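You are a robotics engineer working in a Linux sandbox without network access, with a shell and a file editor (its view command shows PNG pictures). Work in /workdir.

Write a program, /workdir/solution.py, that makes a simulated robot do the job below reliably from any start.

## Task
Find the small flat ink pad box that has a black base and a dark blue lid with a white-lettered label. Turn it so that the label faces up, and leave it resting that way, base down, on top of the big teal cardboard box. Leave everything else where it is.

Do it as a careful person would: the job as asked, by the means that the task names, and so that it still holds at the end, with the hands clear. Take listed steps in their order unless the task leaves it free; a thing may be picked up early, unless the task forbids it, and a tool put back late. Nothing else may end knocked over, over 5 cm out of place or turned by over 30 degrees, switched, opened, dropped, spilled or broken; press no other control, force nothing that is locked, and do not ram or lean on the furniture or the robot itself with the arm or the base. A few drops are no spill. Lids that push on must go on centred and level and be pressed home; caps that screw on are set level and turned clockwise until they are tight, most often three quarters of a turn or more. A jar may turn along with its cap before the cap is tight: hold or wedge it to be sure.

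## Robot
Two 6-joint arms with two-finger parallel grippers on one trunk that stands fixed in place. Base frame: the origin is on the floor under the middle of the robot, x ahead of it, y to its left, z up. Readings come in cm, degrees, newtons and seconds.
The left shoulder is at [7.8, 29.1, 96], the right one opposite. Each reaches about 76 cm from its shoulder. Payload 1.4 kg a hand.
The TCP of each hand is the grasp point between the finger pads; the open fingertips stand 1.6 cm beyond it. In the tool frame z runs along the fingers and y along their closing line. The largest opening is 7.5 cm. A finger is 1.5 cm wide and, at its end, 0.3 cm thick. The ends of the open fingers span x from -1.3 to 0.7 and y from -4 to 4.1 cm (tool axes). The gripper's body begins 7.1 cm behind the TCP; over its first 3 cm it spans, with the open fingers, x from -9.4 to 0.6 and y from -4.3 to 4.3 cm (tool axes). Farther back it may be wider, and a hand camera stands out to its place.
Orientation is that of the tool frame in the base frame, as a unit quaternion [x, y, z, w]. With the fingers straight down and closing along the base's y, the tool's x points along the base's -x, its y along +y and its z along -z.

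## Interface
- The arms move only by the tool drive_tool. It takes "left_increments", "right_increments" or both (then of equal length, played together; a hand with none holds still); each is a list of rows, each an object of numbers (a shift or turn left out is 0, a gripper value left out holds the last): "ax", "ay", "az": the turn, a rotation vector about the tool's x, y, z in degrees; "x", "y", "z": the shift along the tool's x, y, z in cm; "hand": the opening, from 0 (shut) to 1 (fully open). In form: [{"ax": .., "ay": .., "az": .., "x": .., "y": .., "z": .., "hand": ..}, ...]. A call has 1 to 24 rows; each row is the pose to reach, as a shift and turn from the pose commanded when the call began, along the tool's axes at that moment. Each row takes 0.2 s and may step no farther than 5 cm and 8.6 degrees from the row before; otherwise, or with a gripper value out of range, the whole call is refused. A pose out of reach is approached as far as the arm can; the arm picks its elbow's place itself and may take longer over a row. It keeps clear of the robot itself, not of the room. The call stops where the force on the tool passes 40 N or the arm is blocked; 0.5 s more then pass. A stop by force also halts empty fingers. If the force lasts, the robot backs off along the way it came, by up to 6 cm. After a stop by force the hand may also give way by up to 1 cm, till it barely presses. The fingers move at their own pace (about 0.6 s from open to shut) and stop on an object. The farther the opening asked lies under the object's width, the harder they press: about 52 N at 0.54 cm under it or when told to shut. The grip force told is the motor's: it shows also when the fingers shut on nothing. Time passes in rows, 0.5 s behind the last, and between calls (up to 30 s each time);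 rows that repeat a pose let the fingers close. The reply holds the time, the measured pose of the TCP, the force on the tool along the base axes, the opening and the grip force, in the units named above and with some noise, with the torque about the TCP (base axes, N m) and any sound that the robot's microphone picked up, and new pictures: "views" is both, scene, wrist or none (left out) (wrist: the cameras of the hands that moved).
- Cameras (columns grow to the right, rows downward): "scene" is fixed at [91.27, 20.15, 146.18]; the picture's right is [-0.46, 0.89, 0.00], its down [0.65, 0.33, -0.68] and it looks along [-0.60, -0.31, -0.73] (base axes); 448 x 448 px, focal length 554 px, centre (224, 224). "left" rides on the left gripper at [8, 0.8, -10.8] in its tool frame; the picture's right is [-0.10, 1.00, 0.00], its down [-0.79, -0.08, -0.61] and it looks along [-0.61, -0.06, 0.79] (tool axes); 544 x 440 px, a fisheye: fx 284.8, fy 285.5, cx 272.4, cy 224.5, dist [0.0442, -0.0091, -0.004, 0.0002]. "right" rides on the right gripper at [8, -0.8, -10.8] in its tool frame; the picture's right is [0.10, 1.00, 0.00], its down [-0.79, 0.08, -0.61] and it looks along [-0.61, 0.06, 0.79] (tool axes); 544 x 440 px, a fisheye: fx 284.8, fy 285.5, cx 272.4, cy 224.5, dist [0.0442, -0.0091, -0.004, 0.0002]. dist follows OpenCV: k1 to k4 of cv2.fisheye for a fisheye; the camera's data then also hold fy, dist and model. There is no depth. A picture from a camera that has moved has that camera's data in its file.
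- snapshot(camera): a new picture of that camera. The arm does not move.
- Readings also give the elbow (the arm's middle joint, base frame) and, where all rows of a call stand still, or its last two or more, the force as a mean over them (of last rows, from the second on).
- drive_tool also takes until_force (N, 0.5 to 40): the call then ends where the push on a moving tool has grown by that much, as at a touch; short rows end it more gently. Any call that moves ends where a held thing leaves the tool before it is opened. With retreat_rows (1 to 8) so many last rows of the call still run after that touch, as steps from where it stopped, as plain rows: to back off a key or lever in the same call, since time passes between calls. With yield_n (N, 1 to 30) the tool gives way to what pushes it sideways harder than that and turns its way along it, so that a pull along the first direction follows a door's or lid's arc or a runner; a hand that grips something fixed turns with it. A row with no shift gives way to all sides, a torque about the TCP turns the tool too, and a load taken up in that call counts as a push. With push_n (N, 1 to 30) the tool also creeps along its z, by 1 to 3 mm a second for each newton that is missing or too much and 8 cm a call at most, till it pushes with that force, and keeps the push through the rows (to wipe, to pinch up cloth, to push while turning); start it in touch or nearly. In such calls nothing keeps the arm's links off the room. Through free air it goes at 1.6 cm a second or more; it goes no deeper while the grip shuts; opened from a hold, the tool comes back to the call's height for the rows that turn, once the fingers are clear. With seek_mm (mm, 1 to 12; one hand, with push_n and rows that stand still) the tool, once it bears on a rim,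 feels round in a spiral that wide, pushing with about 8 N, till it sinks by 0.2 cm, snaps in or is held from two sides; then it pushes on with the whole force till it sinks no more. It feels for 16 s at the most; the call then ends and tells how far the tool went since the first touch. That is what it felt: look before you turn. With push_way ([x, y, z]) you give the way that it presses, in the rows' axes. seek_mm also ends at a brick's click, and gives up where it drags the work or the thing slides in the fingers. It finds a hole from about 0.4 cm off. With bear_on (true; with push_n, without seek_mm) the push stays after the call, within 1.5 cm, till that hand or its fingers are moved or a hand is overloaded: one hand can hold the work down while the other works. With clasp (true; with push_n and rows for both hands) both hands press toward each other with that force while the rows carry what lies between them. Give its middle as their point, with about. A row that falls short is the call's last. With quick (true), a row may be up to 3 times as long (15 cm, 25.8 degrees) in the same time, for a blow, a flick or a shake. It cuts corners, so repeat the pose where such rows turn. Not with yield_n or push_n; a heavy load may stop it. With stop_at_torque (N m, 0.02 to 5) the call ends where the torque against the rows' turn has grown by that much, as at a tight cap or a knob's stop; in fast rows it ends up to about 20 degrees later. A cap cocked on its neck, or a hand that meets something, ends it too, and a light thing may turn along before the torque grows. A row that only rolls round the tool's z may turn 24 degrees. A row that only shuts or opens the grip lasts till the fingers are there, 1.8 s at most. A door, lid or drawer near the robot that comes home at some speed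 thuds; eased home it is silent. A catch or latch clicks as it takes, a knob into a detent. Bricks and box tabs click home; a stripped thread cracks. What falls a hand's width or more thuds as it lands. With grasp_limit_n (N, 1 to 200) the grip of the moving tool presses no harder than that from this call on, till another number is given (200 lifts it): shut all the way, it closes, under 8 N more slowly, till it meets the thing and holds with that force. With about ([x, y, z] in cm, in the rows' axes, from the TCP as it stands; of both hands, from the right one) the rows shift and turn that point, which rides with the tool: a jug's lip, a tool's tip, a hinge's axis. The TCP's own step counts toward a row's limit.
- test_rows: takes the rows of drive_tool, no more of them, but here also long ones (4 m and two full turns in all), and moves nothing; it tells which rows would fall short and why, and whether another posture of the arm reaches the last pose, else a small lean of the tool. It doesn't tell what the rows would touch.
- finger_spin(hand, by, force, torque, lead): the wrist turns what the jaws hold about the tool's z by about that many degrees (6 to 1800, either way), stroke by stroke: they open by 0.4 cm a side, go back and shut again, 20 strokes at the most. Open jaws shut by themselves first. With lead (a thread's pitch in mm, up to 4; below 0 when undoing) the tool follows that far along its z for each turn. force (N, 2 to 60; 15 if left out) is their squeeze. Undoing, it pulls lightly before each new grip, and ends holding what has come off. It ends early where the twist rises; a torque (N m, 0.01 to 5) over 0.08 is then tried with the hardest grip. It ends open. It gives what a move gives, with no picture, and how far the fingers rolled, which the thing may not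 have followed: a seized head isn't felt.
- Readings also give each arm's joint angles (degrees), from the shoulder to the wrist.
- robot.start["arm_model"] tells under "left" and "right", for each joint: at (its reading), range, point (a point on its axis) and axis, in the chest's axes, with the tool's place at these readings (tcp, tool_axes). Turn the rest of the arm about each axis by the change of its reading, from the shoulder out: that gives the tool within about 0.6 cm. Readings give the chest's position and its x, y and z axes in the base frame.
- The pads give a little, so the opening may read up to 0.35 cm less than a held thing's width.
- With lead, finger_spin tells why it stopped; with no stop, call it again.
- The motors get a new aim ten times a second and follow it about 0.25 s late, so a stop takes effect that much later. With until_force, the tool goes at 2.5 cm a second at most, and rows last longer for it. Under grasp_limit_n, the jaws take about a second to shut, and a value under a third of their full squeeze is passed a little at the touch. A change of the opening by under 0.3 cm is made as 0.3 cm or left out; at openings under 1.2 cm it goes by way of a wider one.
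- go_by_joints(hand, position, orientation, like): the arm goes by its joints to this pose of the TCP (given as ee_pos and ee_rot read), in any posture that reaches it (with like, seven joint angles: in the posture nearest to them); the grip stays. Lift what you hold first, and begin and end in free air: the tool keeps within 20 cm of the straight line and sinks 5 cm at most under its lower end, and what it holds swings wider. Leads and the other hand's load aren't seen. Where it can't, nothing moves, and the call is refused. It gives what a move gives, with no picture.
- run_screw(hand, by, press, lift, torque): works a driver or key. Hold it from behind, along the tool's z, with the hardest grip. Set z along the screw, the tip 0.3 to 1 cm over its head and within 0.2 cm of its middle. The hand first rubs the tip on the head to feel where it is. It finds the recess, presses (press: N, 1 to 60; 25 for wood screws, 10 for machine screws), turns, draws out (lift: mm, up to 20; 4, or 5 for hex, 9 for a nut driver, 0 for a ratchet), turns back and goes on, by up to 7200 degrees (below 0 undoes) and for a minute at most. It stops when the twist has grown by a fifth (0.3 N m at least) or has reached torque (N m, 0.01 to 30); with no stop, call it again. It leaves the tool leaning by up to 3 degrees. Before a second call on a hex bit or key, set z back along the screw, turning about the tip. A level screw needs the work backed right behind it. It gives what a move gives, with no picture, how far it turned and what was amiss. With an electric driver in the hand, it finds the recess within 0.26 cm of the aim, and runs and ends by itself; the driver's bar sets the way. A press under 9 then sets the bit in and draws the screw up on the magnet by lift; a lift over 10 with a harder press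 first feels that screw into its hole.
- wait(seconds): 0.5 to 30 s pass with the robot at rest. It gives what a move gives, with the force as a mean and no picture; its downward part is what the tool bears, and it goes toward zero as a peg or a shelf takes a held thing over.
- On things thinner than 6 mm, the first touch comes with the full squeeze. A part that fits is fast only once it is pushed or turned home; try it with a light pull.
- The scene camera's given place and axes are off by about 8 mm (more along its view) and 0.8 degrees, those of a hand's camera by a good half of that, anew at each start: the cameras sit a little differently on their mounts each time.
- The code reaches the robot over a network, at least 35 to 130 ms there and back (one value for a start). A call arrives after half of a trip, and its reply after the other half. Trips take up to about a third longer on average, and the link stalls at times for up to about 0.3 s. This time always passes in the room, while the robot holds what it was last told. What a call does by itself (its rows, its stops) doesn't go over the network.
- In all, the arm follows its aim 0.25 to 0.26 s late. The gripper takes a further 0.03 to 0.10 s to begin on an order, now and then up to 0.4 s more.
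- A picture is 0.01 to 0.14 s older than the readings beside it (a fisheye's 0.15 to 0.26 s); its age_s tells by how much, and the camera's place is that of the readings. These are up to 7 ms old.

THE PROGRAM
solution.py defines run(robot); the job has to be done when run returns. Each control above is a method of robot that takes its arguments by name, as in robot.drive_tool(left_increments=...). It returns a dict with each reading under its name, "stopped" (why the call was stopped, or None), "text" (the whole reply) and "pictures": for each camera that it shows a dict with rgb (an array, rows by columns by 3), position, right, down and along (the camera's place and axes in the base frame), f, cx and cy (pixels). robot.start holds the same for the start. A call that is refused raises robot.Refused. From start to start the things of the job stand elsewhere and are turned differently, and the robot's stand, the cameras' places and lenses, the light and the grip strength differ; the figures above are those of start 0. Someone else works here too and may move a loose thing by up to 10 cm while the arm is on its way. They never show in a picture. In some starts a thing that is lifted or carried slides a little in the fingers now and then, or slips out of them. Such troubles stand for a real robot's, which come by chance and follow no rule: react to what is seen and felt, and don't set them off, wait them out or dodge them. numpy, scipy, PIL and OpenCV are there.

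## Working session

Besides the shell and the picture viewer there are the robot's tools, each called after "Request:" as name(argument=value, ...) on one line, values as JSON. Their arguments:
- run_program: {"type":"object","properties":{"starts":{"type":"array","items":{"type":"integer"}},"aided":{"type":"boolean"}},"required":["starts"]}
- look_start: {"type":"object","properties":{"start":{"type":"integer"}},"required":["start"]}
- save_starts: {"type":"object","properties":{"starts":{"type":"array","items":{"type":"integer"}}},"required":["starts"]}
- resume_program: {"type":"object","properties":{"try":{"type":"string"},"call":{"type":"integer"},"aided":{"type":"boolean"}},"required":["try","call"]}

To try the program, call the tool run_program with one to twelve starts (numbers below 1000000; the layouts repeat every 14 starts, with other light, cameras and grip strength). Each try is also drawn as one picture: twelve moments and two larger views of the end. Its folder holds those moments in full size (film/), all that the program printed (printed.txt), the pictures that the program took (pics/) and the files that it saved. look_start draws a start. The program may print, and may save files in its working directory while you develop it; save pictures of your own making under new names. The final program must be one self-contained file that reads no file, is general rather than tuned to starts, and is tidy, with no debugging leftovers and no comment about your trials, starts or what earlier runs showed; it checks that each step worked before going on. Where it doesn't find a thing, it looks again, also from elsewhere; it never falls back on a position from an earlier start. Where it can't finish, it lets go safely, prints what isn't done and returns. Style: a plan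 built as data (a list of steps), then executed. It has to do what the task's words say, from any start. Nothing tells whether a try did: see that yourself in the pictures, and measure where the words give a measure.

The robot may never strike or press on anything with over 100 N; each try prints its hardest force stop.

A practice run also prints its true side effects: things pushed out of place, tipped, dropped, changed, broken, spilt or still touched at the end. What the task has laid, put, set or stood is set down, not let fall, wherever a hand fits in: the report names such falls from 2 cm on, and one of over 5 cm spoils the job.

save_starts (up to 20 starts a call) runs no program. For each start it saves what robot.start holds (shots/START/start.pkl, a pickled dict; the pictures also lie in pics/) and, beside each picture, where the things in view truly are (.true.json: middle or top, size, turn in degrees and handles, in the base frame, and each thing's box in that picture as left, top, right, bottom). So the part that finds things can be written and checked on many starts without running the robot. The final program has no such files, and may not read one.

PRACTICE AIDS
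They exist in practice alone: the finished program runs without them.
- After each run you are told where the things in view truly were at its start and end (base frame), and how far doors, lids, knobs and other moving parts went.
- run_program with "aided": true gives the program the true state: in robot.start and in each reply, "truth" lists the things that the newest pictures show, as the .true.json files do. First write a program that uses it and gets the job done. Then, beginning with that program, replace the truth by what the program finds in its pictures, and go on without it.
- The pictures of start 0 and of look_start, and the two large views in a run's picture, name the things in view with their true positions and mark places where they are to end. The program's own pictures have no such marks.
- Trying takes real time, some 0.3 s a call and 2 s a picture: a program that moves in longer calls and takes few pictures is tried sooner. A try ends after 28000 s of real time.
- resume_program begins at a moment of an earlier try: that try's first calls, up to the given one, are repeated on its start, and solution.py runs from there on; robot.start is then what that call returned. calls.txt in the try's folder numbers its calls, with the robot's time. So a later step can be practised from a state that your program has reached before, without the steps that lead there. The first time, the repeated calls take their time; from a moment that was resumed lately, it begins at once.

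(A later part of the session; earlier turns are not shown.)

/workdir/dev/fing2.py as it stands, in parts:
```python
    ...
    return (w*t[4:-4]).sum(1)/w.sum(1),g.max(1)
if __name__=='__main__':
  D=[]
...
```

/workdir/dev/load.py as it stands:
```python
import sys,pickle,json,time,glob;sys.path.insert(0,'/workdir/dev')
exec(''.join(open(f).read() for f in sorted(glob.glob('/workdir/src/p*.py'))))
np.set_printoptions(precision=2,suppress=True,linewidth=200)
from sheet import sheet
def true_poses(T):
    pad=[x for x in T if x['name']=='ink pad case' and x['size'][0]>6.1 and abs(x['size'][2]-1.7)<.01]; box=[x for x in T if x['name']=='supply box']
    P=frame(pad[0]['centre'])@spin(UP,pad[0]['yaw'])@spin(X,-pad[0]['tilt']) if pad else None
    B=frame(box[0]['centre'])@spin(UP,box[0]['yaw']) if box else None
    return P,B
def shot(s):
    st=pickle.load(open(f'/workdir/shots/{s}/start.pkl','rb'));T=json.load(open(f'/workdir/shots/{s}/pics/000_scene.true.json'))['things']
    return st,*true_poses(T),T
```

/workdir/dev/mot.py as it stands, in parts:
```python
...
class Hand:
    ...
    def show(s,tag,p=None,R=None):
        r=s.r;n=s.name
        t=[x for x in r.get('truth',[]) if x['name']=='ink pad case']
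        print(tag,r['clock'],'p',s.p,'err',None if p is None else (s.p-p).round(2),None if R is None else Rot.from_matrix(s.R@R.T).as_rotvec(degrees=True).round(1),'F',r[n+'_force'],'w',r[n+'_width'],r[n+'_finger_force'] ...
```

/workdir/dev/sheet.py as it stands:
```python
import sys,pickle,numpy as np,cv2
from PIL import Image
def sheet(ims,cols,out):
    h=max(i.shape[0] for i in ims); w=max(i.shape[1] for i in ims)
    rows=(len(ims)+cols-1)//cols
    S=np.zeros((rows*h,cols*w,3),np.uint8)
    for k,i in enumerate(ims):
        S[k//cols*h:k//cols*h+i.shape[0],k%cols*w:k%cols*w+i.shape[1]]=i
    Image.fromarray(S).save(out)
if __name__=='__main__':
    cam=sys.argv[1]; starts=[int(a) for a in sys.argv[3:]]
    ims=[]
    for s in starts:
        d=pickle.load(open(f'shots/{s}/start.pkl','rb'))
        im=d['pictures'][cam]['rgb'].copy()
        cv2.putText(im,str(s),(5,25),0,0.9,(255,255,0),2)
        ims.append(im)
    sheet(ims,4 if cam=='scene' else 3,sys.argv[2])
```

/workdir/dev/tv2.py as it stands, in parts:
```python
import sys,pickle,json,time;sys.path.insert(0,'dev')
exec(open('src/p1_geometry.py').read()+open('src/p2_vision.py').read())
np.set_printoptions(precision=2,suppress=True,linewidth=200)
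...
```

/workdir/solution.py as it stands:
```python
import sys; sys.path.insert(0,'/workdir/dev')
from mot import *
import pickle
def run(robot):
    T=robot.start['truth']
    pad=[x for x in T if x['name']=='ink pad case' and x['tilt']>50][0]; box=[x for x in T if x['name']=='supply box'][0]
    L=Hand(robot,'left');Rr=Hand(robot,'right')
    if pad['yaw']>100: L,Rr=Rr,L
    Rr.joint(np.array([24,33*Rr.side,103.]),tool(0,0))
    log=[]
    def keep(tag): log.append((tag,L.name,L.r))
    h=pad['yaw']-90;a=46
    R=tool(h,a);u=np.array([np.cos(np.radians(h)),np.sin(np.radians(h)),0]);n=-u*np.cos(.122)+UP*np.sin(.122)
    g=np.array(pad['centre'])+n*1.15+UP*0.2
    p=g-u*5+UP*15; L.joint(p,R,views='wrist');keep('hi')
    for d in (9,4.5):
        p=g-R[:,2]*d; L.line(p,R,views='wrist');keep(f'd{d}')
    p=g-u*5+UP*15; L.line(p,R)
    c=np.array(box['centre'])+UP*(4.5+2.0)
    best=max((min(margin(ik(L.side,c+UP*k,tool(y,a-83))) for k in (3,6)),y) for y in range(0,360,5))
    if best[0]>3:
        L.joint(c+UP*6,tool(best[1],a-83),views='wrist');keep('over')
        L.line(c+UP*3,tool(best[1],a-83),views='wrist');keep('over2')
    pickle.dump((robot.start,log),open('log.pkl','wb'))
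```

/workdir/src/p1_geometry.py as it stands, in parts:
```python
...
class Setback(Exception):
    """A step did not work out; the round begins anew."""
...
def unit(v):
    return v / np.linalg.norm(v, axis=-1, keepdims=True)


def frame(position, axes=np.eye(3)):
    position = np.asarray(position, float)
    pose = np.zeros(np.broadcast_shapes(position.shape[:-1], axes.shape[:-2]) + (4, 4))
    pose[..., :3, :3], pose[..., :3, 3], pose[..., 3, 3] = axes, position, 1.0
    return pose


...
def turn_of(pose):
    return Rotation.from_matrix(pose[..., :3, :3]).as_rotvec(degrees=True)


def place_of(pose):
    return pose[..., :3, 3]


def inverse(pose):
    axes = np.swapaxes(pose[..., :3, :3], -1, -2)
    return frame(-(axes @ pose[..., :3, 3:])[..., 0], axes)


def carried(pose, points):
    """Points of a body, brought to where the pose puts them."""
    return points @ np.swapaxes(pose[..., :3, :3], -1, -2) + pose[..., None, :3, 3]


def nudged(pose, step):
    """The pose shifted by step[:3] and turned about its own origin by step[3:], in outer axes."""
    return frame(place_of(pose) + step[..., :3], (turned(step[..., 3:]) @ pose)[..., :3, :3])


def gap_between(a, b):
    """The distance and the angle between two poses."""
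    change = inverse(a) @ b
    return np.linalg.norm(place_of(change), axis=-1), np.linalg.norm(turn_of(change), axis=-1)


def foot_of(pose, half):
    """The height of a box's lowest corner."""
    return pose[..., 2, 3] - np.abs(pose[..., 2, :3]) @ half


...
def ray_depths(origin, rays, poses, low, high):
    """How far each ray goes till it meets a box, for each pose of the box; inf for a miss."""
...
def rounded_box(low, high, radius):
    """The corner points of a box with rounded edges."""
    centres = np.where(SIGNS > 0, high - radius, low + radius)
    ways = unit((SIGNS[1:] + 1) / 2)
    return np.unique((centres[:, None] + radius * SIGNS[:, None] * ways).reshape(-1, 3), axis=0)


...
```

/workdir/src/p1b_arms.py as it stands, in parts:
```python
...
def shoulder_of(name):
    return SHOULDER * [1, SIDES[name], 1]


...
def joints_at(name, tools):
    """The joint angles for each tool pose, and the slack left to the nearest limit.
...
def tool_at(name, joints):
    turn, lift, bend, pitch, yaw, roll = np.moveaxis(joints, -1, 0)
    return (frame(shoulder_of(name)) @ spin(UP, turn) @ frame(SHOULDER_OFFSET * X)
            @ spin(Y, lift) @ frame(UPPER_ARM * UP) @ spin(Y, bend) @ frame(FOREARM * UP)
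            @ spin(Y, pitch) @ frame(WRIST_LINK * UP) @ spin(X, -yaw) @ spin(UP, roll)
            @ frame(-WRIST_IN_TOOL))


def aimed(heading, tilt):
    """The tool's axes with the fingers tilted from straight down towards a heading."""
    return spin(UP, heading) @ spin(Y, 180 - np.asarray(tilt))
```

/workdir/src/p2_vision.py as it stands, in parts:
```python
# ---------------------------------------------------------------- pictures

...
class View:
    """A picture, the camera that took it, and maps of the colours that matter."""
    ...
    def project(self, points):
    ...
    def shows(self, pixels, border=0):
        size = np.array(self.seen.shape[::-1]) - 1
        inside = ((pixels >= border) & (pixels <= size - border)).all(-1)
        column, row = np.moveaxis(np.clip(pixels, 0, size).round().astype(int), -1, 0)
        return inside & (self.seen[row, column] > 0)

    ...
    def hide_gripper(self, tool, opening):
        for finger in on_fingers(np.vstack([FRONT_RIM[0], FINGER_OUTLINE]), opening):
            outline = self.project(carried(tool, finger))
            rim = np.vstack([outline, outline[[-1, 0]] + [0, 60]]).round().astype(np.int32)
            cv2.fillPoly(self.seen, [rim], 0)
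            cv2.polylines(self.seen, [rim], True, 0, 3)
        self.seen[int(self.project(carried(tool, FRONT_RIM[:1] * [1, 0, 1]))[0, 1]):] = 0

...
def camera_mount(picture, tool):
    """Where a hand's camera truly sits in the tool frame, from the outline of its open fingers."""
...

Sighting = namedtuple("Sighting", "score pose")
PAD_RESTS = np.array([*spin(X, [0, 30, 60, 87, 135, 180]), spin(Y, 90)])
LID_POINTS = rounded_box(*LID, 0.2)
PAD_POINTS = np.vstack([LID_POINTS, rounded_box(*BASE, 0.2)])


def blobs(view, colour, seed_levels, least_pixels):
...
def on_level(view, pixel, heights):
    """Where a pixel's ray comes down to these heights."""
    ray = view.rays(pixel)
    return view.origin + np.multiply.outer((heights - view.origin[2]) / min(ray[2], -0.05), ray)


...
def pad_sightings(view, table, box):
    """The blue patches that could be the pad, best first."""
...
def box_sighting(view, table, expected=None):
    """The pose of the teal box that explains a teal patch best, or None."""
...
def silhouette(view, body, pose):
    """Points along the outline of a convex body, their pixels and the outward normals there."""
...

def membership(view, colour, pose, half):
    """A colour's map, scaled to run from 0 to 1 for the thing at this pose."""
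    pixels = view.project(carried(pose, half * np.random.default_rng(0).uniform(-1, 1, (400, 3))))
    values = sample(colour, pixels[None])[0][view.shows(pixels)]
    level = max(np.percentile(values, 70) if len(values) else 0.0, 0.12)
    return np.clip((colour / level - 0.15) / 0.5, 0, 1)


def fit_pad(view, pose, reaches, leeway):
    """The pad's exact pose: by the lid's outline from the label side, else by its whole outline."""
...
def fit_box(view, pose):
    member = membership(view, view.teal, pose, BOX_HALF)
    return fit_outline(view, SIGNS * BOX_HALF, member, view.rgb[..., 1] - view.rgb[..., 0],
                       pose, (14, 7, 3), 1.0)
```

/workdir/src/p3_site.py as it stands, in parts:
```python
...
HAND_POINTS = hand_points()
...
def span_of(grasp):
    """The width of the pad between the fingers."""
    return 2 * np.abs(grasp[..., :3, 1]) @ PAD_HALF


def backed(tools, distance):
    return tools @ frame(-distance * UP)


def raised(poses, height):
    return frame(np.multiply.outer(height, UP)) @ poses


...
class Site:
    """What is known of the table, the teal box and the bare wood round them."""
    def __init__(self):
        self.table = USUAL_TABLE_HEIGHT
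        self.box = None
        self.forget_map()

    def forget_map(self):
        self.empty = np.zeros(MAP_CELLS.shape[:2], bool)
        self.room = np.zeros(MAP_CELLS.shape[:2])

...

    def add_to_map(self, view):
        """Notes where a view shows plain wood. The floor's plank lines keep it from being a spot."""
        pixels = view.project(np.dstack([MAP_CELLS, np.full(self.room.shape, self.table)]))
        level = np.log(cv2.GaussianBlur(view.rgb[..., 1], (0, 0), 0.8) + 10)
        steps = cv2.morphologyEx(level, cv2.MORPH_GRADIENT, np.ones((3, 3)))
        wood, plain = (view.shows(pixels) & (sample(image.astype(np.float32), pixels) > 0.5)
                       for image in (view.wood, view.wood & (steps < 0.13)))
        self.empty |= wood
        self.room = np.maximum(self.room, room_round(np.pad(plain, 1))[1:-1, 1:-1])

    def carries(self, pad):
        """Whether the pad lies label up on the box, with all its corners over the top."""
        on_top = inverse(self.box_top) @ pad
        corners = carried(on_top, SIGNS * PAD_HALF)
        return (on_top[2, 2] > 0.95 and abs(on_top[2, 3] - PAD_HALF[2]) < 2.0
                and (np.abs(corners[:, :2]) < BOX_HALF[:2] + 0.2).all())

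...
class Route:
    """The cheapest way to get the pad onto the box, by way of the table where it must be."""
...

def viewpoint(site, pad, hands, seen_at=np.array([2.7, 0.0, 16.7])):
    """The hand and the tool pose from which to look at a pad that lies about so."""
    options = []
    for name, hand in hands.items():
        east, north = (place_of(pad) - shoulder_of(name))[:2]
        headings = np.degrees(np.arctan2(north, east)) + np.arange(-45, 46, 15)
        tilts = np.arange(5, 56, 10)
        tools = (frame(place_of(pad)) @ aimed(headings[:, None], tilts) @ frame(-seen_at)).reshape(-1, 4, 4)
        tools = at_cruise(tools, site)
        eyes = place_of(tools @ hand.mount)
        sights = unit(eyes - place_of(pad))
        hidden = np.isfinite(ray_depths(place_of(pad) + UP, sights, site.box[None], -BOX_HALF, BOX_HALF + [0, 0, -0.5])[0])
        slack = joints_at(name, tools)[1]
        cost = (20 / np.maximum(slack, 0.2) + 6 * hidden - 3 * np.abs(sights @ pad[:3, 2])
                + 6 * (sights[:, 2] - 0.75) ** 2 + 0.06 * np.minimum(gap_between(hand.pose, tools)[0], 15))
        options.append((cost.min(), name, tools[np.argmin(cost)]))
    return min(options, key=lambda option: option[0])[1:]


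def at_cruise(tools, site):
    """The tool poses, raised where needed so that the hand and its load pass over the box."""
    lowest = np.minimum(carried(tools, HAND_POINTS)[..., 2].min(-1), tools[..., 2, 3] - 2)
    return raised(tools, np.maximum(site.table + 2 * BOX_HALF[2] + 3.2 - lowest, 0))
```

View /workdir/dev/a.png

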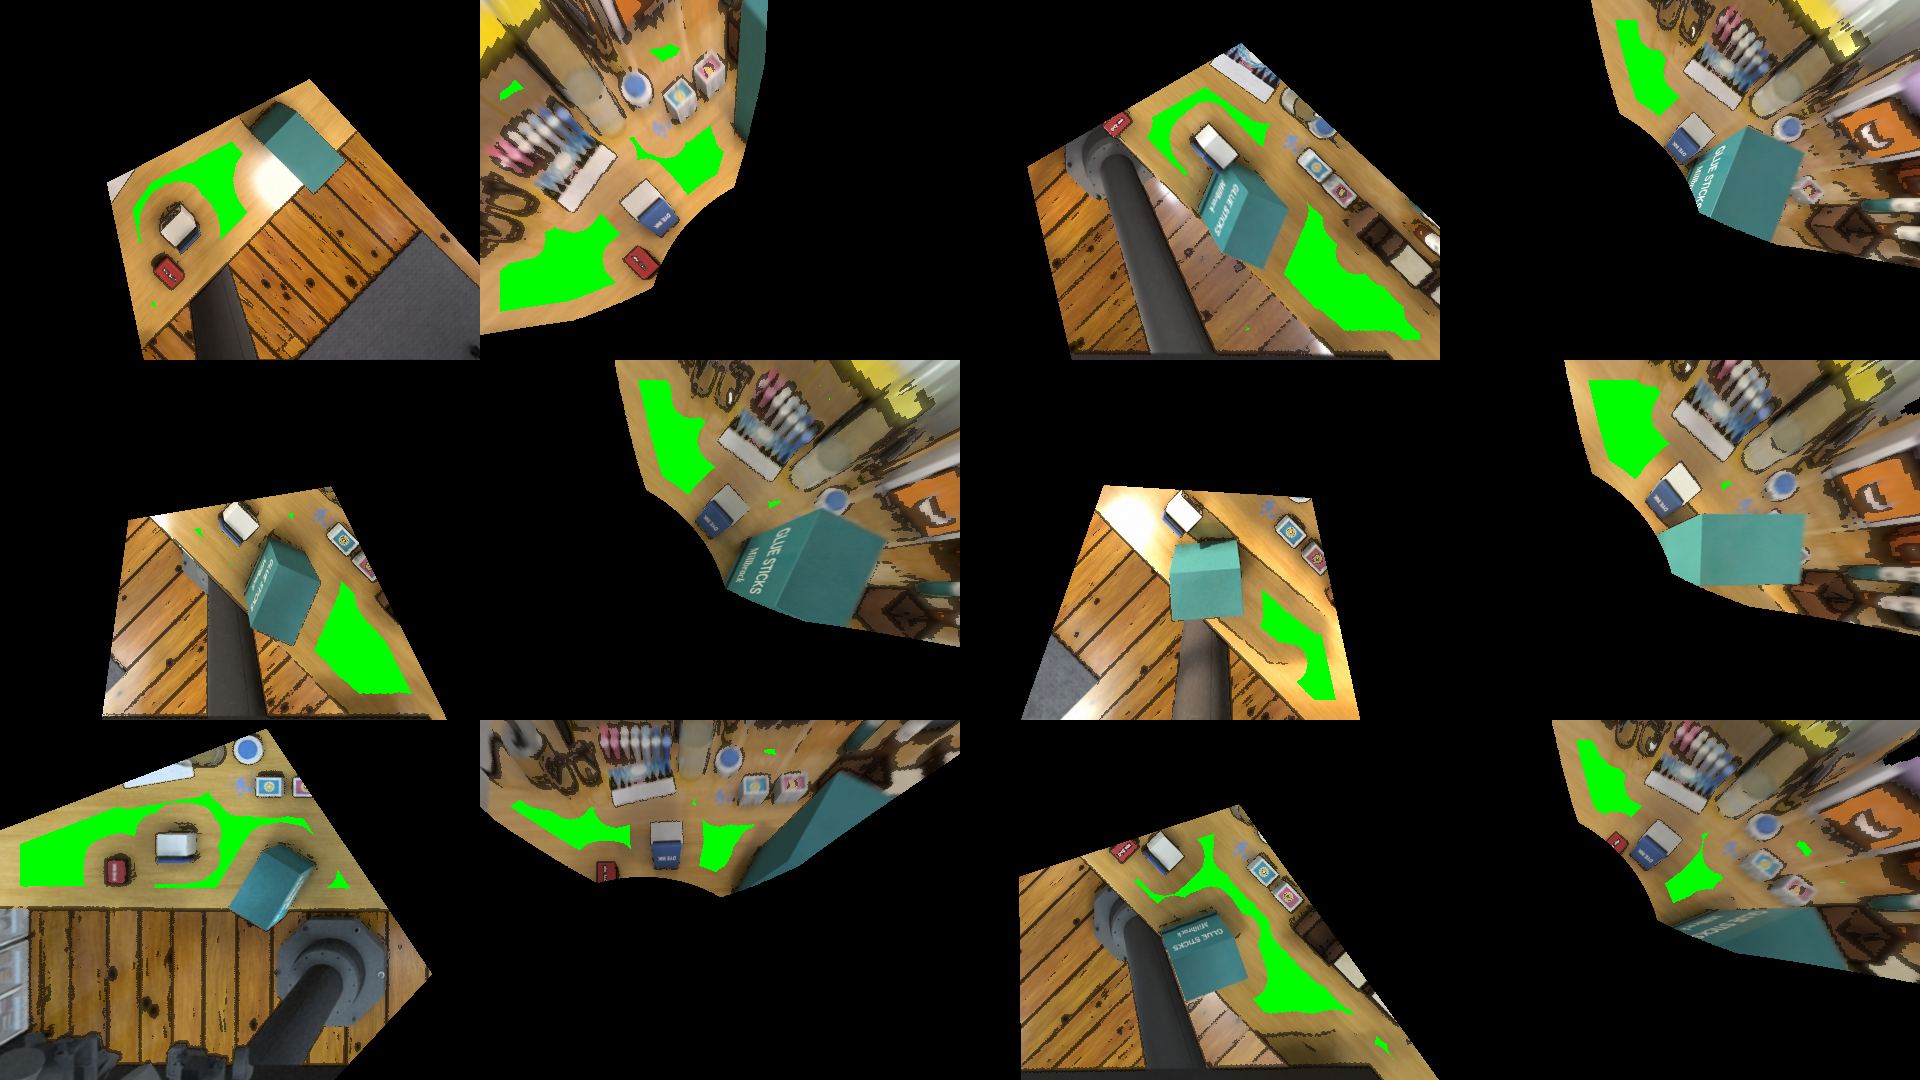

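```bash
cd /workdir && python - <<'E'
s=open('src/p3_site.py').read()
s=s[:s.index('def viewpoint(')]+'''def at_cruise(site, tools):
    """The tool poses, raised where needed so that the hand and its load pass over the box."""
    lowest = np.minimum(carried(tools, HAND_POINTS)[..., 2].min(-1), tools[..., 2, 3] - 2)
    return raised(tools, np.maximum(site.table + 2 * BOX_HALF[2] + 3.2 - lowest, 0))


def viewpoint(site, hands, pad, seen_at):
    """A hand and a tool pose that bring the pad into clear view, at seen_at in the tool frame."""
    options = []
    for hand in hands:
        ahead, aside = (place_of(pad) - shoulder_of(hand.name))[:2]
        headings = np.degrees(np.arctan2(aside, ahead)) + np.arange(-45, 46, 15)
        tools = frame(place_of(pad)) @ aimed(headings[:, None], np.arange(0, 56, 8)) @ frame(-seen_at)
        tools = at_cruise(site, tools.reshape(-1, 4, 4))
        sights = unit(place_of(tools @ hand.mount) - place_of(pad))
        hidden = np.isfinite(ray_depths(place_of(pad) + UP, sights, site.box[None],
                                        -BOX_HALF, BOX_HALF - UP))[0]
        cost = (20 / np.maximum(joints_at(hand.name, tools)[1], 0.2) + 6 * hidden
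                - 3 * np.abs(sights @ pad[:3, 2]) + 12 * (sights[:, 2] - 0.75) ** 2
                + 0.04 * np.minimum(gap_between(hand.pose, tools)[0], 25))
        options.append((cost.min(), hand, tools[np.argmin(cost)]))
    return min(options, key=lambda option: option[0])[1:]
'''
s=s.replace('''        self.box = None
''','''        self.box, self.box_found = frame(np.zeros(3)), False
''')
s=s.replace('''    def add_to_map(self, view):''','''    def note_box(self, view):
        """Takes the box's pose from a view; tells whether the view shows enough of it."""
        found = box_sighting(view, self.table, self.box if self.box_found else None)
        if found is None or found.score < 0.7 or share_shown(view, found.pose, BOX_HALF) < 0.4:
            return False
        if view.fisheye:
            fit = fit_box(view, found.pose)
            self.box = fit.pose if fit.score > 0.4 else found.pose
        else:
            self.box = found.pose
            self.box[:3, 3] = on_level(view, view.project(place_of(found.pose)), self.table + BOX_HALF[2])
        self.box_found = True
        return True

    def add_to_map(self, view):''')
open('src/p3_site.py','w').write(s)
s=open('src/p2_vision.py').read()
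s=s.replace('''def membership(view, colour, pose, half):
    """A colour's map, scaled to run from 0 to 1 for the thing at this pose."""
    pixels = view.project(carried(pose, half * np.random.default_rng(0).uniform(-1, 1, (400, 3))))
''','''def share_shown(view, pose, half):
    return view.shows(view.project(carried(pose, half * UNIT_GRID))).mean()


def membership(view, colour, pose, half):
    """A colour's map, scaled to run from 0 to 1 for the thing at this pose."""
    pixels = view.project(carried(pose, half * UNIT_GRID))
''')
s=s.replace('''PAD_POINTS = np.vstack([LID_POINTS, rounded_box(*BASE, 0.2)])
''','''PAD_POINTS = np.vstack([LID_POINTS, rounded_box(*BASE, 0.2)])
UNIT_GRID = np.array(list(itertools.product(np.linspace(-0.9, 0.9, 7), repeat=3)))
''')
s+='''

def follow_pad(view, expected, leeway):
    """The pad's pose where it is about as expected, or None."""
    fits = []
    scale = view.focal[0] / np.linalg.norm(place_of(expected) - view.origin)
    for reach in (0.6, 1.5):
        fits.append(fit_pad(view, expected, (round(reach * scale), 8, 4, 2), leeway))
        if fits[-1].score > 0.8:
            break
    best = max(fits, key=lambda fit: fit.score)
    return best.pose if best.score > 0.55 else None
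'''
open('src/p2_vision.py','w').write(s)
E
cat > src/p4_job.py <<'E'

# ---------------------------------------------------------------- moving

GRIP_FORCE = 28.0
ROW_KEYS = ("x", "y", "z", "ax", "ay", "az")


def line(start, goal):
    change = np.r_[place_of(goal) - place_of(start), turn_of(goal @ inverse(start))]
    return nudged(start, np.outer(np.linspace(0, 1, 200), change))


def paced(path, speed=1.0):
    """The poses of a fine path to reach row by row, so that it begins and ends gently."""
    distance, angle = gap_between(path[:-1], path[1:])
    length = np.cumsum(np.maximum(distance / 3.2, angle / 7.0)) / speed
    share = np.linspace(0, 1, int(1.5 * length[-1] + 1.9) + 1)[1:]
    return path[1:][np.searchsorted(length[:-1], length[-1] * share ** 2 * (3 - 2 * share))]


class Hand:
    """One arm with its gripper and camera."""

    def __init__(self, robot, name):
        self.robot, self.name, self.reading = robot, name, robot.start
        self.mount, self.mount_quality = camera_mount(robot.start["pictures"][name], self.pose)

    @property
    def pose(self):
        axes = Rotation.from_quat(self.reading[f"{self.name}_ee_rot"]).as_matrix()
        return frame(self.reading[f"{self.name}_ee_pos"], axes)

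    @property
    def opening(self):
        return self.reading[f"{self.name}_width"]

    def drive(self, rows, **options):
        self.reading = self.robot.drive_tool(**{f"{self.name}_increments": rows}, **options)
        return self.reading["stopped"]

    def follow(self, poses):
        origin = self.pose
        for first in range(0, len(poses), 24):
            part = poses[first:first + 24]
            steps = inverse(origin) @ part
            stopped = self.drive([dict(zip(ROW_KEYS, row)) for row in
                                  np.hstack([place_of(steps), turn_of(steps)]).tolist()])
            if stopped:
                raise Setback(f"the {self.name} arm stopped: {stopped}")
            origin = part[-1]

    def slide(self, goal, speed=0.4):
        self.follow(paced(line(self.pose, goal), speed))

    def travel(self, site, goal):
        """Rises clear of the things, crosses over by the joints and comes down to the goal."""
        distance, angle = gap_between(self.pose, goal)
        if distance < 3 and angle < 10:
            return self.slide(goal)
        ends = joints_at(self.name, at_cruise(site, np.stack([self.pose, goal])))[0]
        across = at_cruise(site, tool_at(self.name, np.linspace(*ends, 400)))
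        self.follow(np.concatenate([paced(line(self.pose, across[0])), paced(across),
                                    paced(line(across[-1], goal), 0.6)]))

    def press_down(self):
        """Creeps down till the load rests on something."""
        self.drive([{"z": 0.0}] * 12, push_n=3.0, push_way=(-self.pose[2, :3]).tolist())

    def shut(self):
        self.drive([{"hand": 0.0}] * 3, grasp_limit_n=GRIP_FORCE)

    def open(self):
        self.drive([{"hand": 1.0}] * 3)

    def look(self, calibrate=False):
        self.drive([{"z": 0.0}], views="wrist")
        picture = self.reading["pictures"][self.name]
        if calibrate and self.opening > FULL_OPENING - 0.1:
            mount, quality = camera_mount(picture, self.pose)
            if quality > self.mount_quality - 0.1:
                self.mount, self.mount_quality = mount, quality
        view = View(picture, self.pose @ self.mount)
        view.hide_gripper(self.pose, self.opening)
        return view


# ---------------------------------------------------------------- the job

ROUNDS = 9
PARKING = np.array([22.0, 36.0, 103.0])
FAR_LOOK, NEAR_LOOK = np.array([-6.0, 0.0, 25.0]), np.array([2.0, 0.0, 15.5])
SEARCH_PLACES = [(52, 0), (52, 28), (52, -28), (35, 15), (35, -15), (70, 15), (70, -15)]


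class Job:
    """The steps of the job, and what they have found out so far."""

    def __init__(self, robot):
        self.robot = robot
        self.hands = [Hand(robot, name) for name in SIDES]
        self.site = Site()
        self.pad = None
        self.route = self.hand = self.grasp = self.goal = None

    def park(self, spare=None):
        for hand in self.hands:
            home = frame(PARKING * [1, SIDES[hand.name], 1]) @ aimed(0, 0)
            if hand is not spare and gap_between(hand.pose, home)[0] > 4:
                hand.travel(self.site, home)

    def look_at(self, pad, seen_at):
        hand, tool = viewpoint(self.site, self.hands, pad, seen_at)
        self.park(spare=hand)
        hand.travel(self.site, tool)
        return hand.look(calibrate=True)

    def wider_views(self):
        yield View(self.robot.snapshot(camera="scene")["pictures"]["scene"])
        self.park()
        yield View(self.robot.snapshot(camera="scene")["pictures"]["scene"])
        for place in SEARCH_PLACES:
            yield self.look_at(frame([*place, self.site.table]), FAR_LOOK)

    def inspect(self, guess):
        """Looks at a place from afar and from near; tells whether the pad is there."""
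        site = self.site
        for seen_at in (FAR_LOOK, NEAR_LOOK):
            view = self.look_at(guess, seen_at)
            site.note_box(view)
            fits = [fit_pad(view, found.pose, (5, 3, 2), 5.0)
                    for found in pad_sightings(view, site.table, site.box)[:2] if found.score > 0.55]
            fits = [fit for fit in fits if fit.score > 0.55]
            if not fits:
                return False
            guess = fits[0].pose
            if foot_of(guess, PAD_HALF) < site.table + BOX_HALF[2]:
                site.table = foot_of(guess, PAD_HALF)
            site.add_to_map(view)
        self.pad = guess
        return site.box_found

    def find_things(self):
        self.site.forget_map()
        if self.pad is not None and self.inspect(self.pad):
            return
        for view in self.wider_views():
            self.site.note_box(view)
            for found in pad_sightings(view, self.site.table, self.site.box)[:2]:
                if found.score > 0.4 and self.inspect(found.pose):
                    return
        raise Setback("the ink pad was not found" if self.site.box_found else "the box was not found")

    def choose_route(self):
        self.route = Route(self.site, self.pad)
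        self.hand = next(hand for hand in self.hands if hand.name == self.route.hand)
        self.grasp = self.route.grasp
        self.park(spare=self.hand)

    def sight_pad(self, view, expected, leeway):
        pad = follow_pad(view, expected, leeway)
        if pad is None:
            raise Setback("the pad is not where it was")
        self.pad = pad

    def come_near(self):
        self.hand.travel(self.site, backed(self.pad @ self.grasp, 8))
        self.sight_pad(self.hand.look(), self.pad, 3.0)

    def close_in(self, standoff, tolerance):
        """Steers the open fingers to a distance from the grasp, along its line."""
        for _ in range(5):
            self.hand.slide(backed(self.pad @ self.grasp, standoff))
            self.sight_pad(self.hand.look(), self.pad, 1.0)
            goal = backed(self.pad @ self.grasp, standoff)
            if (np.abs(place_of(inverse(goal) @ self.hand.pose)) < tolerance).all():
                return
        raise Setback("the fingers do not line up with the pad")

    def holds_pad(self):
        return self.grasp is not None and abs(self.hand.opening - span_of(self.grasp) + 0.1) < 0.55

    def check_hold(self):
        """Feels and sees how the pad sits in the fingers now."""
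        view = self.hand.look()
        if not self.holds_pad():
            raise Setback("the pad is not between the fingers")
        self.sight_pad(view, self.hand.pose @ inverse(self.grasp), 2.0)
        self.grasp = inverse(self.pad) @ self.hand.pose
        return view

    def grip(self):
        self.hand.shut()
        if not self.holds_pad():
            raise Setback("the fingers missed the pad")

    def lift(self):
        self.hand.slide(raised(backed(self.hand.pose, 3), 1))
        self.check_hold()

    def hover(self, height, tolerance):
        """Brings the pad level over its place, by what the hand's camera shows there."""
        self.goal, on_box = self.route.place(self.hand.pose, self.grasp)
        for _ in range(6):
            self.hand.travel(self.site, raised(self.goal, height))
            view = self.check_hold()
            if on_box and not self.site.note_box(view):
                raise Setback("the box is not where it was")
            self.goal, on_box = self.route.place(self.hand.pose, self.grasp)
            distance, angle = gap_between(self.hand.pose, raised(self.goal, height))
            if distance < tolerance and angle < 4 * tolerance:
                return
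        raise Setback("the pad does not come to lie over its place")

    def set_down(self):
        self.hand.press_down()
        self.check_hold()

    def release(self):
        self.hand.open()
        self.grasp = None
        self.hand.slide(raised(backed(self.hand.pose, 2), 3))

    def transfer_plan(self):
        return [
            ("choose a hand and a grasp", self.choose_route, ()),
            ("come near the pad", self.come_near, ()),
            ("line up with the pad", self.close_in, (5.0, [0.8, 0.6, 1.0])),
            ("come close to the pad", self.close_in, (2.8, [0.4, 0.3, 0.6])),
            ("put the fingers round the pad", self.close_in, (0.0, [0.35, 0.45, 0.3])),
            ("grip the pad", self.grip, ()),
            ("lift the pad", self.lift, ()),
            ("carry the pad over its place", self.hover, (4.0, 2.0)),
            ("lower the pad", self.hover, (1.8, 0.8)),
            ("set the pad down", self.set_down, ()),
            ("let go and withdraw", self.release, ()),
        ]


def execute(plan):
    for name, step, arguments in plan:
        print(name)
        step(*arguments)


def run(robot):
    job = Job(robot)
    for _ in range(3):
        job.find_things()
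        if job.site.carries(job.pad):
            job.park()
            print("Done: the ink pad lies label up on the teal box.")
            return
        execute(job.transfer_plan())
E
cat > src/debug.py <<'E'

# ================= dev only =================
import pickle, time, traceback, os
np.set_printoptions(precision=2, suppress=True, linewidth=200)
_LOG = []; _EV = []; _T = {}
def _truth(r):
    for x in r.get('truth', []) or []:
        if x['name'] == 'supply box': _T['box'] = x
        if x['name'] == 'ink pad case':
            if 'pad' not in _T:
                if x['tilt'] > 50: _T['pad'] = x
            elif 'red' not in _T or np.linalg.norm(np.array(x['centre']) - _T['red']) > 0.3: _T['pad'] = x
    if 'red' not in _T:
        for x in r.get('truth', []) or []:
            if x['name'] == 'ink pad case' and x['tilt'] < 5 and len(_LOG) < 12: _T['red'] = np.array(x['centre'])
class _Spy:
    def __init__(s, robot): s.r = robot; s.start = robot.start; s.Refused = robot.Refused; _truth(robot.start)
    def __getattr__(s, n):
        def f(**kw):
            r = getattr(s.r, n)(**kw); _LOG.append((n, kw, r)); _truth(r)
            if r.get('stopped'): print('   STOP', r['stopped'])
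            if 'push_n' in kw or 'grasp_limit_n' in kw:
                h = 'left' if 'left_increments' in kw else 'right'
                print('   ', len(_LOG), [k for k in kw if 'incr' not in k], r['clock'], r[h + '_ee_pos'], r[h + '_width'], r[h + '_finger_force'], r[h + '_force'])
            return r
        return f
def _desc(P): return f"{place_of(P).round(1)} tilt {np.degrees(np.arccos(np.clip(P[2,2],-1,1))):.1f} yaw {np.degrees(np.arctan2(P[1,0],P[0,0]))%180:.0f}"
def _tr(k): return f"| true {_T[k]['centre']} {_T[k]['tilt']} {_T[k]['yaw']%180:.0f}" if k in _T else ''
def _wrap(name, key):
    f = globals()[name]
    def g(view, *a, **k):
        r = f(view, *a, **k); _EV.append((len(_LOG), name, view.pose, a, r))
        if r is None or (isinstance(r, list) and not r): print('  ', len(_LOG), name, None); return r
        for x in (r[:2] if isinstance(r, list) else [r]): print('  ', len(_LOG), name, f'{x.score:.2f}', _desc(x.pose), _tr(key))
        return r
    globals()[name] = g
for _n, _k in (('fit_pad', 'pad'), ('fit_box', 'box'), ('pad_sightings', 'pad'), ('box_sighting', 'box')): _wrap(_n, _k)
_ri = Route.__init__
def _rinit(s, site, pad):
    t = time.time(); _ri(s, site, pad)
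    print('   route', s.hand, 'cost %.1f' % s.cost, 'slant %.0f' % np.degrees(np.arcsin(s.grasp[2, 0])), 'span %.1f' % span_of(s.grasp), 'stops', len(s.stops), 'table %.1f' % site.table, '%.1fs' % (time.time() - t))
Route.__init__ = _rinit
_rp = Route.place
def _rplace(s, tool, grasp):
    r = _rp(s, tool, grasp); P = r[0] @ inverse(grasp)
    print('   place', r[1], _desc(P), 'on box', place_of(inverse(s.site.box_top) @ P).round(1) if r[1] else '', 'slack %.1f' % joints_at(s.hand, r[0])[1], 'gap %.1f %.0f' % gap_between(tool, r[0]), 'grasp', place_of(grasp), 'slant %.0f' % np.degrees(np.arcsin(grasp[2, 0])))
    return r
Route.place = _rplace
_sl = Hand.slide
def _slide(s, goal, *a):
    d = place_of(inverse(goal) @ s.pose); _sl(s, goal, *a); print('   slide', -d, 'miss', place_of(inverse(goal) @ s.pose), '%.1f' % gap_between(goal, s.pose)[1], s.reading['clock'])
Hand.slide = _slide
_run = run
def run(robot):
    spy = _Spy(robot)
    try: _run(spy)
    except Exception: traceback.print_exc(); print(traceback.format_exc()[-600:])
    finally:
        if not getattr(robot, 'fake', False): pickle.dump((robot.start, _LOG, _EV), open('log.pkl', 'wb'))
    print('.' * 1500); print('calls', len(_LOG), 'clock', [r['clock'] for _, _, r in _LOG if 'clock' in r][-1:])
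E
cat > dev/build.sh <<'E'
#!/bin/bash
cd /workdir
python - "$@" <<'P'
import glob,sys
s='\n\n'.join(open(f).read().strip('\n')+'\n' for f in sorted(glob.glob('src/p*.py')))
if 'dev' in sys.argv: s+=open('src/debug.py').read()
open('solution.py','w').write(s)
P
python -c "import sys;sys.dont_write_bytecode=True;import solution"; wc -l solution.py
E
chmod +x dev/build.sh; dev/build.sh dev
```

```text
1075 solution.py
```

Request:
run_program(starts=[7], aided=true)

```text
start 7: the program ran to its end; ended at 74 s after 37 calls; force stops 0; side effects: none; picture: runs/007_start7/film.png
truly, at the start (base frame, cm): ink pad case middle [58.3, 9.6, 77.2], turned 45.0 degrees; supply box middle [44.7, -6.9, 79.5], turned -4.0 degrees; kraft gift box middle [38.9, -33.2, 76.5], turned -135.0 degrees; filled resin mould middle [48.8, -24.7, 75.8], turned -135.0 degrees; filled resin mould middle [55.2, -18.4, 75.8], turned -135.0 degrees; clip box middle [60.8, 7.1, 76.7], turned 45.0 degrees; wooden plaque middle [30.4, -42.4, 75.6], turned -135.0 degrees; separated paint bottle middle [38.5, -45.6, 80.0], turned -135.0 degrees; separated paint bottle middle [45.3, -45.3, 80.0], turned -135.0 degrees; paint dish middle [65.4, -20.9, 75.5], turned -45.0 degrees; gift box lid middle [23.0, -52.0, 76.0], turned -135.0 degrees
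truly, at the end (base frame, cm): ink pad case middle [44.7, -7.4, 84.8], turned 166.0 degrees; supply box middle [44.7, -6.9, 79.5], turned -4.0 degrees; wooden plaque middle [30.4, -42.4, 75.6], turned -135.0 degrees; separated paint bottle middle [38.5, -45.6, 80.0], turned -135.0 degrees; gift box lid middle [23.0, -52.0, 76.0], turned -135.0 degrees; kraft gift box middle [38.9, -33.2, 76.5], turned -135.0 degrees; separated paint bottle middle [45.3, -45.3, 80.0], turned -135.0 degrees; wooden rosette middle [28.3, -58.0, 75.4], turned -135.0 degrees; badge front middle [13.4, -60.1, 75.4], turned -135.0 degrees; filled resin mould middle [48.8, -24.7, 75.8], turned -135.0 degrees; badge front middle [17.7, -64.3, 75.4], turned -135.0 degrees; glue gun trigger middle [40.9, -67.8, 84.2], slid to -0.0 (shut 0.0, open 1.4); paint shaker power switch middle [49.9, -57.7, 79.9], turned to -7.0 degrees (shut -7.0, open 7.0); glue gun base power switch middle [38.0, -64.9, 76.6], turned to -7.0 degrees (shut -7.0, open 7.0); badge front middle [21.9, -68.6, 75.4], turned -135.0 degrees; badge back middle [7.8, -65.8, 75.3], turned -135.0 degrees
truly, parts that move: glue gun trigger slides from 0 (shut) to 14 (open) mm: -0 at the start, -0 to -0 on the way, -0 at the end; paint shaker power switch turns from -7 (shut) to 7 (open) degrees: -7 at the start, -7 to -7 on the way, -7 at the end; glue gun base power switch turns from -7 (shut) to 7 (open) degrees: -7 at the start, -7 to -7 on the way, -7 at the end
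.48] 3.2 54.2
   33 box_sighting 0.93 [ 45.8 -11.5  83.1] tilt 6.8 yaw 177 | true [44.7, -6.9, 79.5] 0 176
   33 fit_box 0.98 [ 45.8 -11.4  83. ] tilt 7.1 yaw 177 | true [44.7, -6.9, 79.5] 0 176
   33 pad_sightings 0.74 [ 44.4 -10.3  89.3] tilt 0.0 yaw 163 | true [44.7, -7.4, 84.8] 0 166
   33 pad_sightings 0.29 [ 77.3 -35.4  75.9] tilt 0.0 yaw 135 | true [44.7, -7.4, 84.8] 0 166
   33 fit_pad 1.00 [ 44.6 -10.6  89.2] tilt 5.6 yaw 164 | true [44.7, -7.4, 84.8] 0 166
   35 box_sighting 0.98 [ 45.4 -11.4  81.9] tilt 7.1 yaw 177 | true [44.7, -6.9, 79.5] 0 176
   35 fit_box 0.98 [ 45.4 -11.2  82.1] tilt 7.3 yaw 176 | true [44.7, -6.9, 79.5] 0 176
   35 pad_sightings 0.68 [ 44.5 -10.7  88. ] tilt 0.0 yaw 163 | true [44.7, -7.4, 84.8] 0 166
   35 pad_sightings 0.36 [ 72.4 -31.1  77.2] tilt 0.0 yaw 129 | true [44.7, -7.4, 84.8] 0 166
   35 fit_pad 1.00 [ 45.  -11.3  87.4] tilt 6.1 yaw 166 | true [44.7, -7.4, 84.8] 0 166
Done: the ink pad lies label up on the teal box.
...............................................................................................................................................................................................................................................................................................................................................................................................................................................................................................................................................................................................................................................................................................................................................................................................................................................................................................................................................................................................................................................................................................................................................................................................................................................................................................................................................................................................................................................................................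.............................................................................
calls 37 clock [74.5]
```

```bash
cd /workdir && cut -c1-190 runs/007_start7/printed.txt | grep -v '^\.\.\.' | head -80; sed -i "s/'.' \* 1500/'.' * 2600/" src/debug.py; grep -n -i "push" runs/007_start7/calls.txt | cut -c1-600
```

```text
   1 box_sighting 0.92 [43.5 -4.4 78.5] tilt 0.0 yaw 176 | true [44.7, -6.9, 79.5] 0 176
   1 pad_sightings 0.71 [57.  13.1 76.1] tilt 60.0 yaw 44 | true [58.3, 9.6, 77.2] 83 45
   4 box_sighting 0.94 [46.8 -8.6 81.4] tilt 0.0 yaw 168 | true [44.7, -6.9, 79.5] 0 176
   4 fit_box 0.85 [46.7 -8.1 81.7] tilt 2.7 yaw 169 | true [44.7, -6.9, 79.5] 0 176
   4 pad_sightings 0.92 [63.1  6.6 78.9] tilt 60.0 yaw 45 | true [78.3, 34.4, 75.8] 0 135
   4 fit_pad 0.91 [61.6  7.7 79.7] tilt 59.0 yaw 44 | true [78.3, 34.4, 75.8] 0 135
   6 box_sighting 0.98 [45.4 -7.9 81.3] tilt 2.7 yaw 172 | true [44.7, -6.9, 79.5] 0 176
   6 fit_box 0.97 [45.7 -8.3 81. ] tilt 5.3 yaw 174 | true [44.7, -6.9, 79.5] 0 176
   6 pad_sightings 0.93 [61.3  6.6 78. ] tilt 87.0 yaw 42 | true [58.3, 9.6, 77.2] 83 45
   6 pad_sightings 0.25 [ 70.8 -30.8  77.2] tilt 0.0 yaw 123 | true [58.3, 9.6, 77.2] 83 45
   6 fit_pad 1.00 [60.   7.8 79.3] tilt 90.3 yaw 44 | true [58.3, 9.6, 77.2] 83 45
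choose a hand and a grasp
   route left cost 5.1 slant 44 span 6.2 stops 5760 table 77.0 1.8s
come near the pad
   8 fit_pad 1.00 [59.   8.5 79.5] tilt 89.7 yaw 45 | true [58.3, 9.6, 77.2] 83 45
line up with the pad
   slide [ 1.37 -0.29  1.74] miss [ 0.28 -0.11 -0.1 ] 0.3 20.5
   10 fit_pad 1.00 [58.6  8.3 79.5] tilt 89.7 yaw 45 | true [58.3, 9.6, 77.2] 83 45
come close to the pad
   slide [-0.19 -0.34  2.2 ] miss [ 0.38 -0.07 -0.02] 0.7 22.6
   12 fit_pad 1.00 [58.4  8.3 79.4] tilt 89.6 yaw 45 | true [58.3, 9.6, 77.2] 83 45
put the fingers round the pad
   slide [-0.23 -0.03  2.8 ] miss [-0.18  0.24  0.02] 0.5 25.0
   14 fit_pad 0.97 [58.1  8.4 79.1] tilt 89.6 yaw 45 | true [58.3, 9.6, 77.2] 83 45
   slide [ 0.49 -0.41  0.01] miss [-0.13  0.01  0.17] 0.5 26.7
   16 fit_pad 0.97 [58.1  8.3 79.2] tilt 88.8 yaw 45 | true [58.3, 9.6, 77.2] 83 45
grip the pad
    17 ['grasp_limit_n'] 29.5 [57.51, 8.96, 79.43] 6.12 25.0 [-1.7, 0.4, 0.2]
lift the pad
   slide [-0.72  0.05 -3.7 ] miss [ 0.89 -0.38  0.77] 1.5 31.2
   19 fit_pad 0.11 [57.2  8.9 81.1] tilt 88.6 yaw 45 | true [56.3, 10.5, 77.4] 82 45
   19 fit_pad 0.92 [56.4  9.6 79.5] tilt 88.2 yaw 46 | true [56.3, 10.5, 77.4] 82 45
carry the pad over its place
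   place True [45.2 -8.3 86.4] tilt 5.3 yaw 162 on box [-0.  -0.   0.9] slack 14.7 gap 20.5 134 grasp [-0.02  1.84  1.08] slant 44
   22 fit_pad 0.96 [45.3 -7.9 91.3] tilt 10.2 yaw 162 | true [46.2, -6.6, 90.2] 4 162
   22 box_sighting 0.77 [44.8 -8.7 80.8] tilt 5.3 yaw 176 | true [44.7, -6.9, 79.5] 0 176
   22 fit_box 0.97 [44.8 -8.9 80.7] tilt 6.6 yaw 176 | true [44.7, -6.9, 79.5] 0 176
   place True [44.3 -8.6 86.1] tilt 6.6 yaw 164 on box [ 0.  -0.   0.8] slack 11.6 gap 5.6 7 grasp [0.07 2.03 1.14] slant 47
lower the pad
   place True [44.3 -8.6 86.1] tilt 6.6 yaw 164 on box [ 0.  -0.   0.8] slack 11.6 gap 5.6 7 grasp [0.07 2.03 1.14] slant 47
   24 fit_pad 1.00 [44.4 -8.7 88.1] tilt 7.0 yaw 165 | true [45.6, -7.5, 86.8] 3 164
   24 box_sighting 0.85 [44.3 -8.5 80.7] tilt 6.6 yaw 176 | true [44.7, -6.9, 79.5] 0 176
   24 fit_box 0.98 [44.3 -8.6 80.7] tilt 6.8 yaw 176 | true [44.7, -6.9, 79.5] 0 176
   place True [43.7 -8.2 86. ] tilt 6.8 yaw 164 on box [-0.  -0.   0.9] slack 12.8 gap 2.2 1 grasp [0.11 1.96 0.99] slant 48
   slide [-0.35  0.73 -0.12] miss [-0.3  0.2  0.4] 0.8 46.2
   26 fit_pad 0.96 [43.5 -8.3 87.4] tilt 5.8 yaw 164 | true [44.6, -7.3, 86.2] 4 163
   26 box_sighting 0.85 [44.3 -8.4 80.7] tilt 6.8 yaw 176 | true [44.7, -6.9, 79.5] 0 176
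   26 fit_box 0.98 [44.2 -8.4 80.8] tilt 6.8 yaw 176 | true [44.7, -6.9, 79.5] 0 176
   place True [43.7 -8.  86.1] tilt 6.8 yaw 164 on box [-0.  -0.   0.8] slack 12.4 gap 1.4 1 grasp [0.09 1.92 0.98] slant 47
set the pad down
    27 ['push_n', 'push_way'] 50.0 [44.32, -6.74, 86.97] 6.15 25.3 [-3.7, 1.7, 3.5]
   28 fit_pad 1.00 [43.8 -8.6 86.2] tilt 7.7 yaw 163 | true [45.0, -7.7, 85.0] 5 163
let go and withdraw
   slide [ 2.32 -0.3  -3.87] miss [-1.45  0.67  1.48] 3.2 54.2
   33 box_sighting 0.93 [ 45.8 -11.5  83.1] tilt 6.8 yaw 177 | true [44.7, -6.9, 79.5] 0 176
   33 fit_box 0.98 [ 45.8 -11.4  83. ] tilt 7.1 yaw 177 | true [44.7, -6.9, 79.5] 0 176
   33 pad_sightings 0.74 [ 44.4 -10.3  89.3] tilt 0.0 yaw 163 | true [44.7, -7.4, 84.8] 0 166
   33 pad_sightings 0.29 [ 77.3 -35.4  75.9] tilt 0.0 yaw 135 | true [44.7, -7.4, 84.8] 0 166
   33 fit_pad 1.00 [ 44.6 -10.6  89.2] tilt 5.6 yaw 164 | true [44.7, -7.4, 84.8] 0 166
   35 box_sighting 0.98 [ 45.4 -11.4  81.9] tilt 7.1 yaw 177 | true [44.7, -6.9, 79.5] 0 176
   35 fit_box 0.98 [ 45.4 -11.2  82.1] tilt 7.3 yaw 176 | true [44.7, -6.9, 79.5] 0 176
   35 pad_sightings 0.68 [ 44.5 -10.7  88. ] tilt 0.0 yaw 163 | true [44.7, -7.4, 84.8] 0 166
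   35 pad_sightings 0.36 [ 72.4 -31.1  77.2] tilt 0.0 yaw 129 | true [44.7, -7.4, 84.8] 0 166
   35 fit_pad 1.00 [ 45.  -11.3  87.4] tilt 6.1 yaw 166 | true [44.7, -7.4, 84.8] 0 166
Done: the ink pad lies label up on the teal box.
calls 37 clock [74.5]
```

View /workdir/runs/007_start7/film.png

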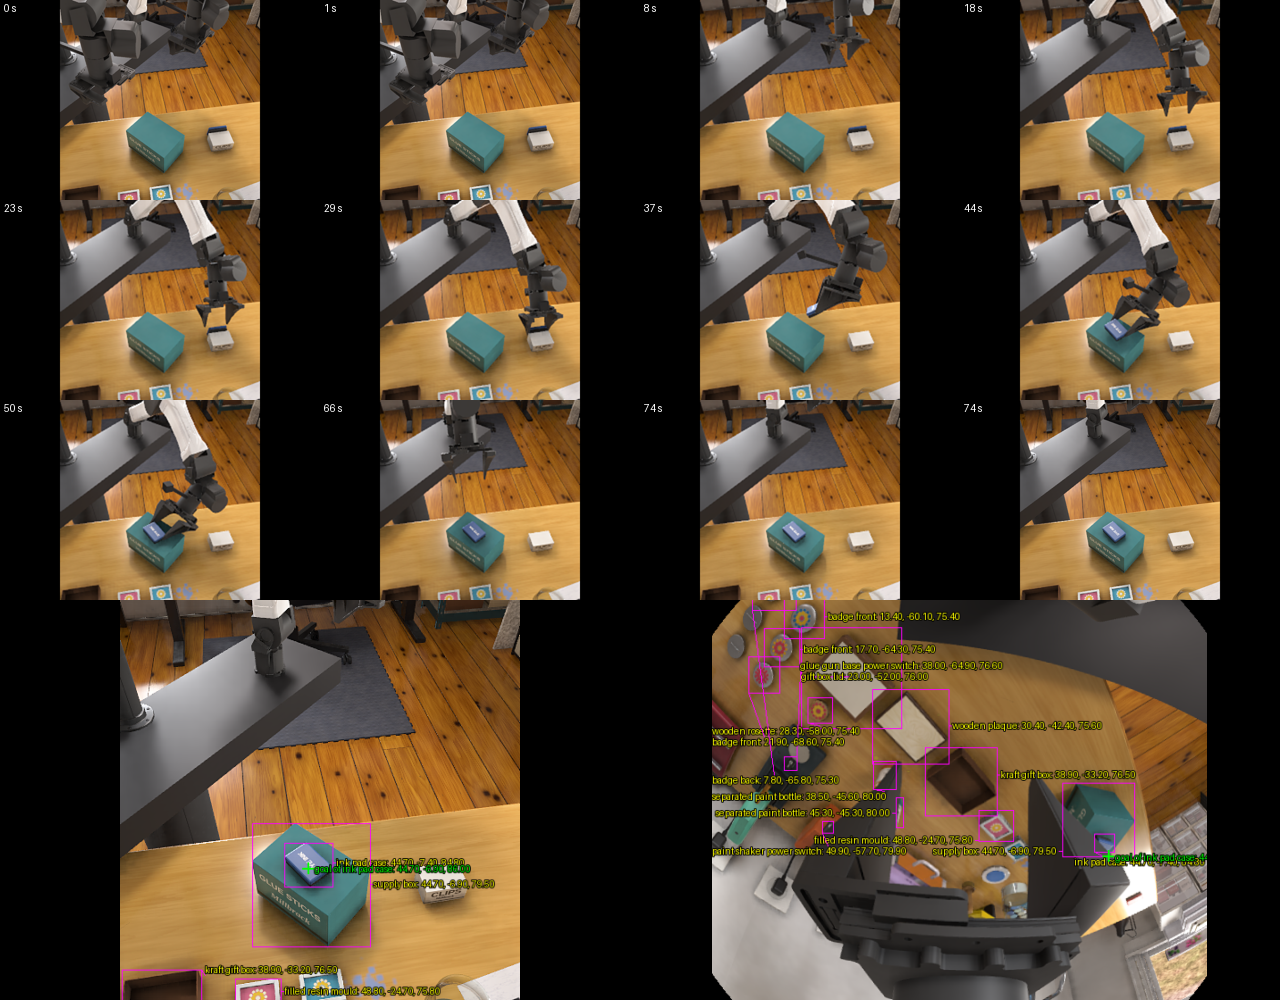

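```bash
cd /workdir && cat > dev/show.py <<'E'
# show.py run calls... : wrist/scene pictures of these calls with the fitted outlines
exec(open('/workdir/dev/load.py').read())
import solution, __main__
class U(pickle.Unpickler):
    def find_class(s,m,n): return Sighting if n=='Sighting' else super().find_class(m,n)
def load(run): return U(open(glob.glob(f'/workdir/runs/{run}*/log.pkl')[0],'rb')).load()
def overlay(LOG,EV,k,z=1):
    pics=LOG[k-1][2]['pictures'];pic=list(pics.values())[0]
    im=cv2.resize(pic['rgb'],None,fx=z,fy=z,interpolation=cv2.INTER_CUBIC)
    for n,name,pose,a,r in EV:
        if n!=k or not r: continue
        v=View(pic,pose)
        for x in (r[:2] if isinstance(r,list) else [r]):
            body=SIGNS*BOX_HALF if 'box' in name else LID_POINTS
            px=silhouette(v,body,x.pose)[1]
            for p in px: cv2.circle(im,tuple(((p+.5)*z-.5).round().astype(int)),0 if z==1 else 1,(0,255,0) if 'fit' in name else (255,0,0),-1)
    cv2.putText(im,str(k),(5,25),0,0.9,(255,255,0),2)
    return im
if __name__=='__main__':
    ims=[]
    for a in sys.argv[1:]:
        if ':' in a: run,a=a.split(':');st,LOG,EV=load(run)
        ims.append(overlay(LOG,EV,int(a)))
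    sheet(ims,3,'/workdir/dev/a.png')
E
sed -i 's/^import solution, __main__$//' dev/show.py; python dev/show.py 007:4 6 16 19 26 35
```

```text
Traceback (most recent call last):
  File "/workdir/dev/show.py", line 22, in <module>
    if ':' in a: run,a=a.split(':');st,LOG,EV=load(run)
                                              ~~~~^^^^^
  File "/workdir/dev/show.py", line 6, in load
    def load(run): return U(open(glob.glob(f'/workdir/runs/{run}*/log.pkl')[0],'rb')).load()
                                 ~~~~~~~~~~~~~~~~~~~~~~~~~~~~~~~~~~~~~~~~~~^^^
IndexError: list index out of range
```

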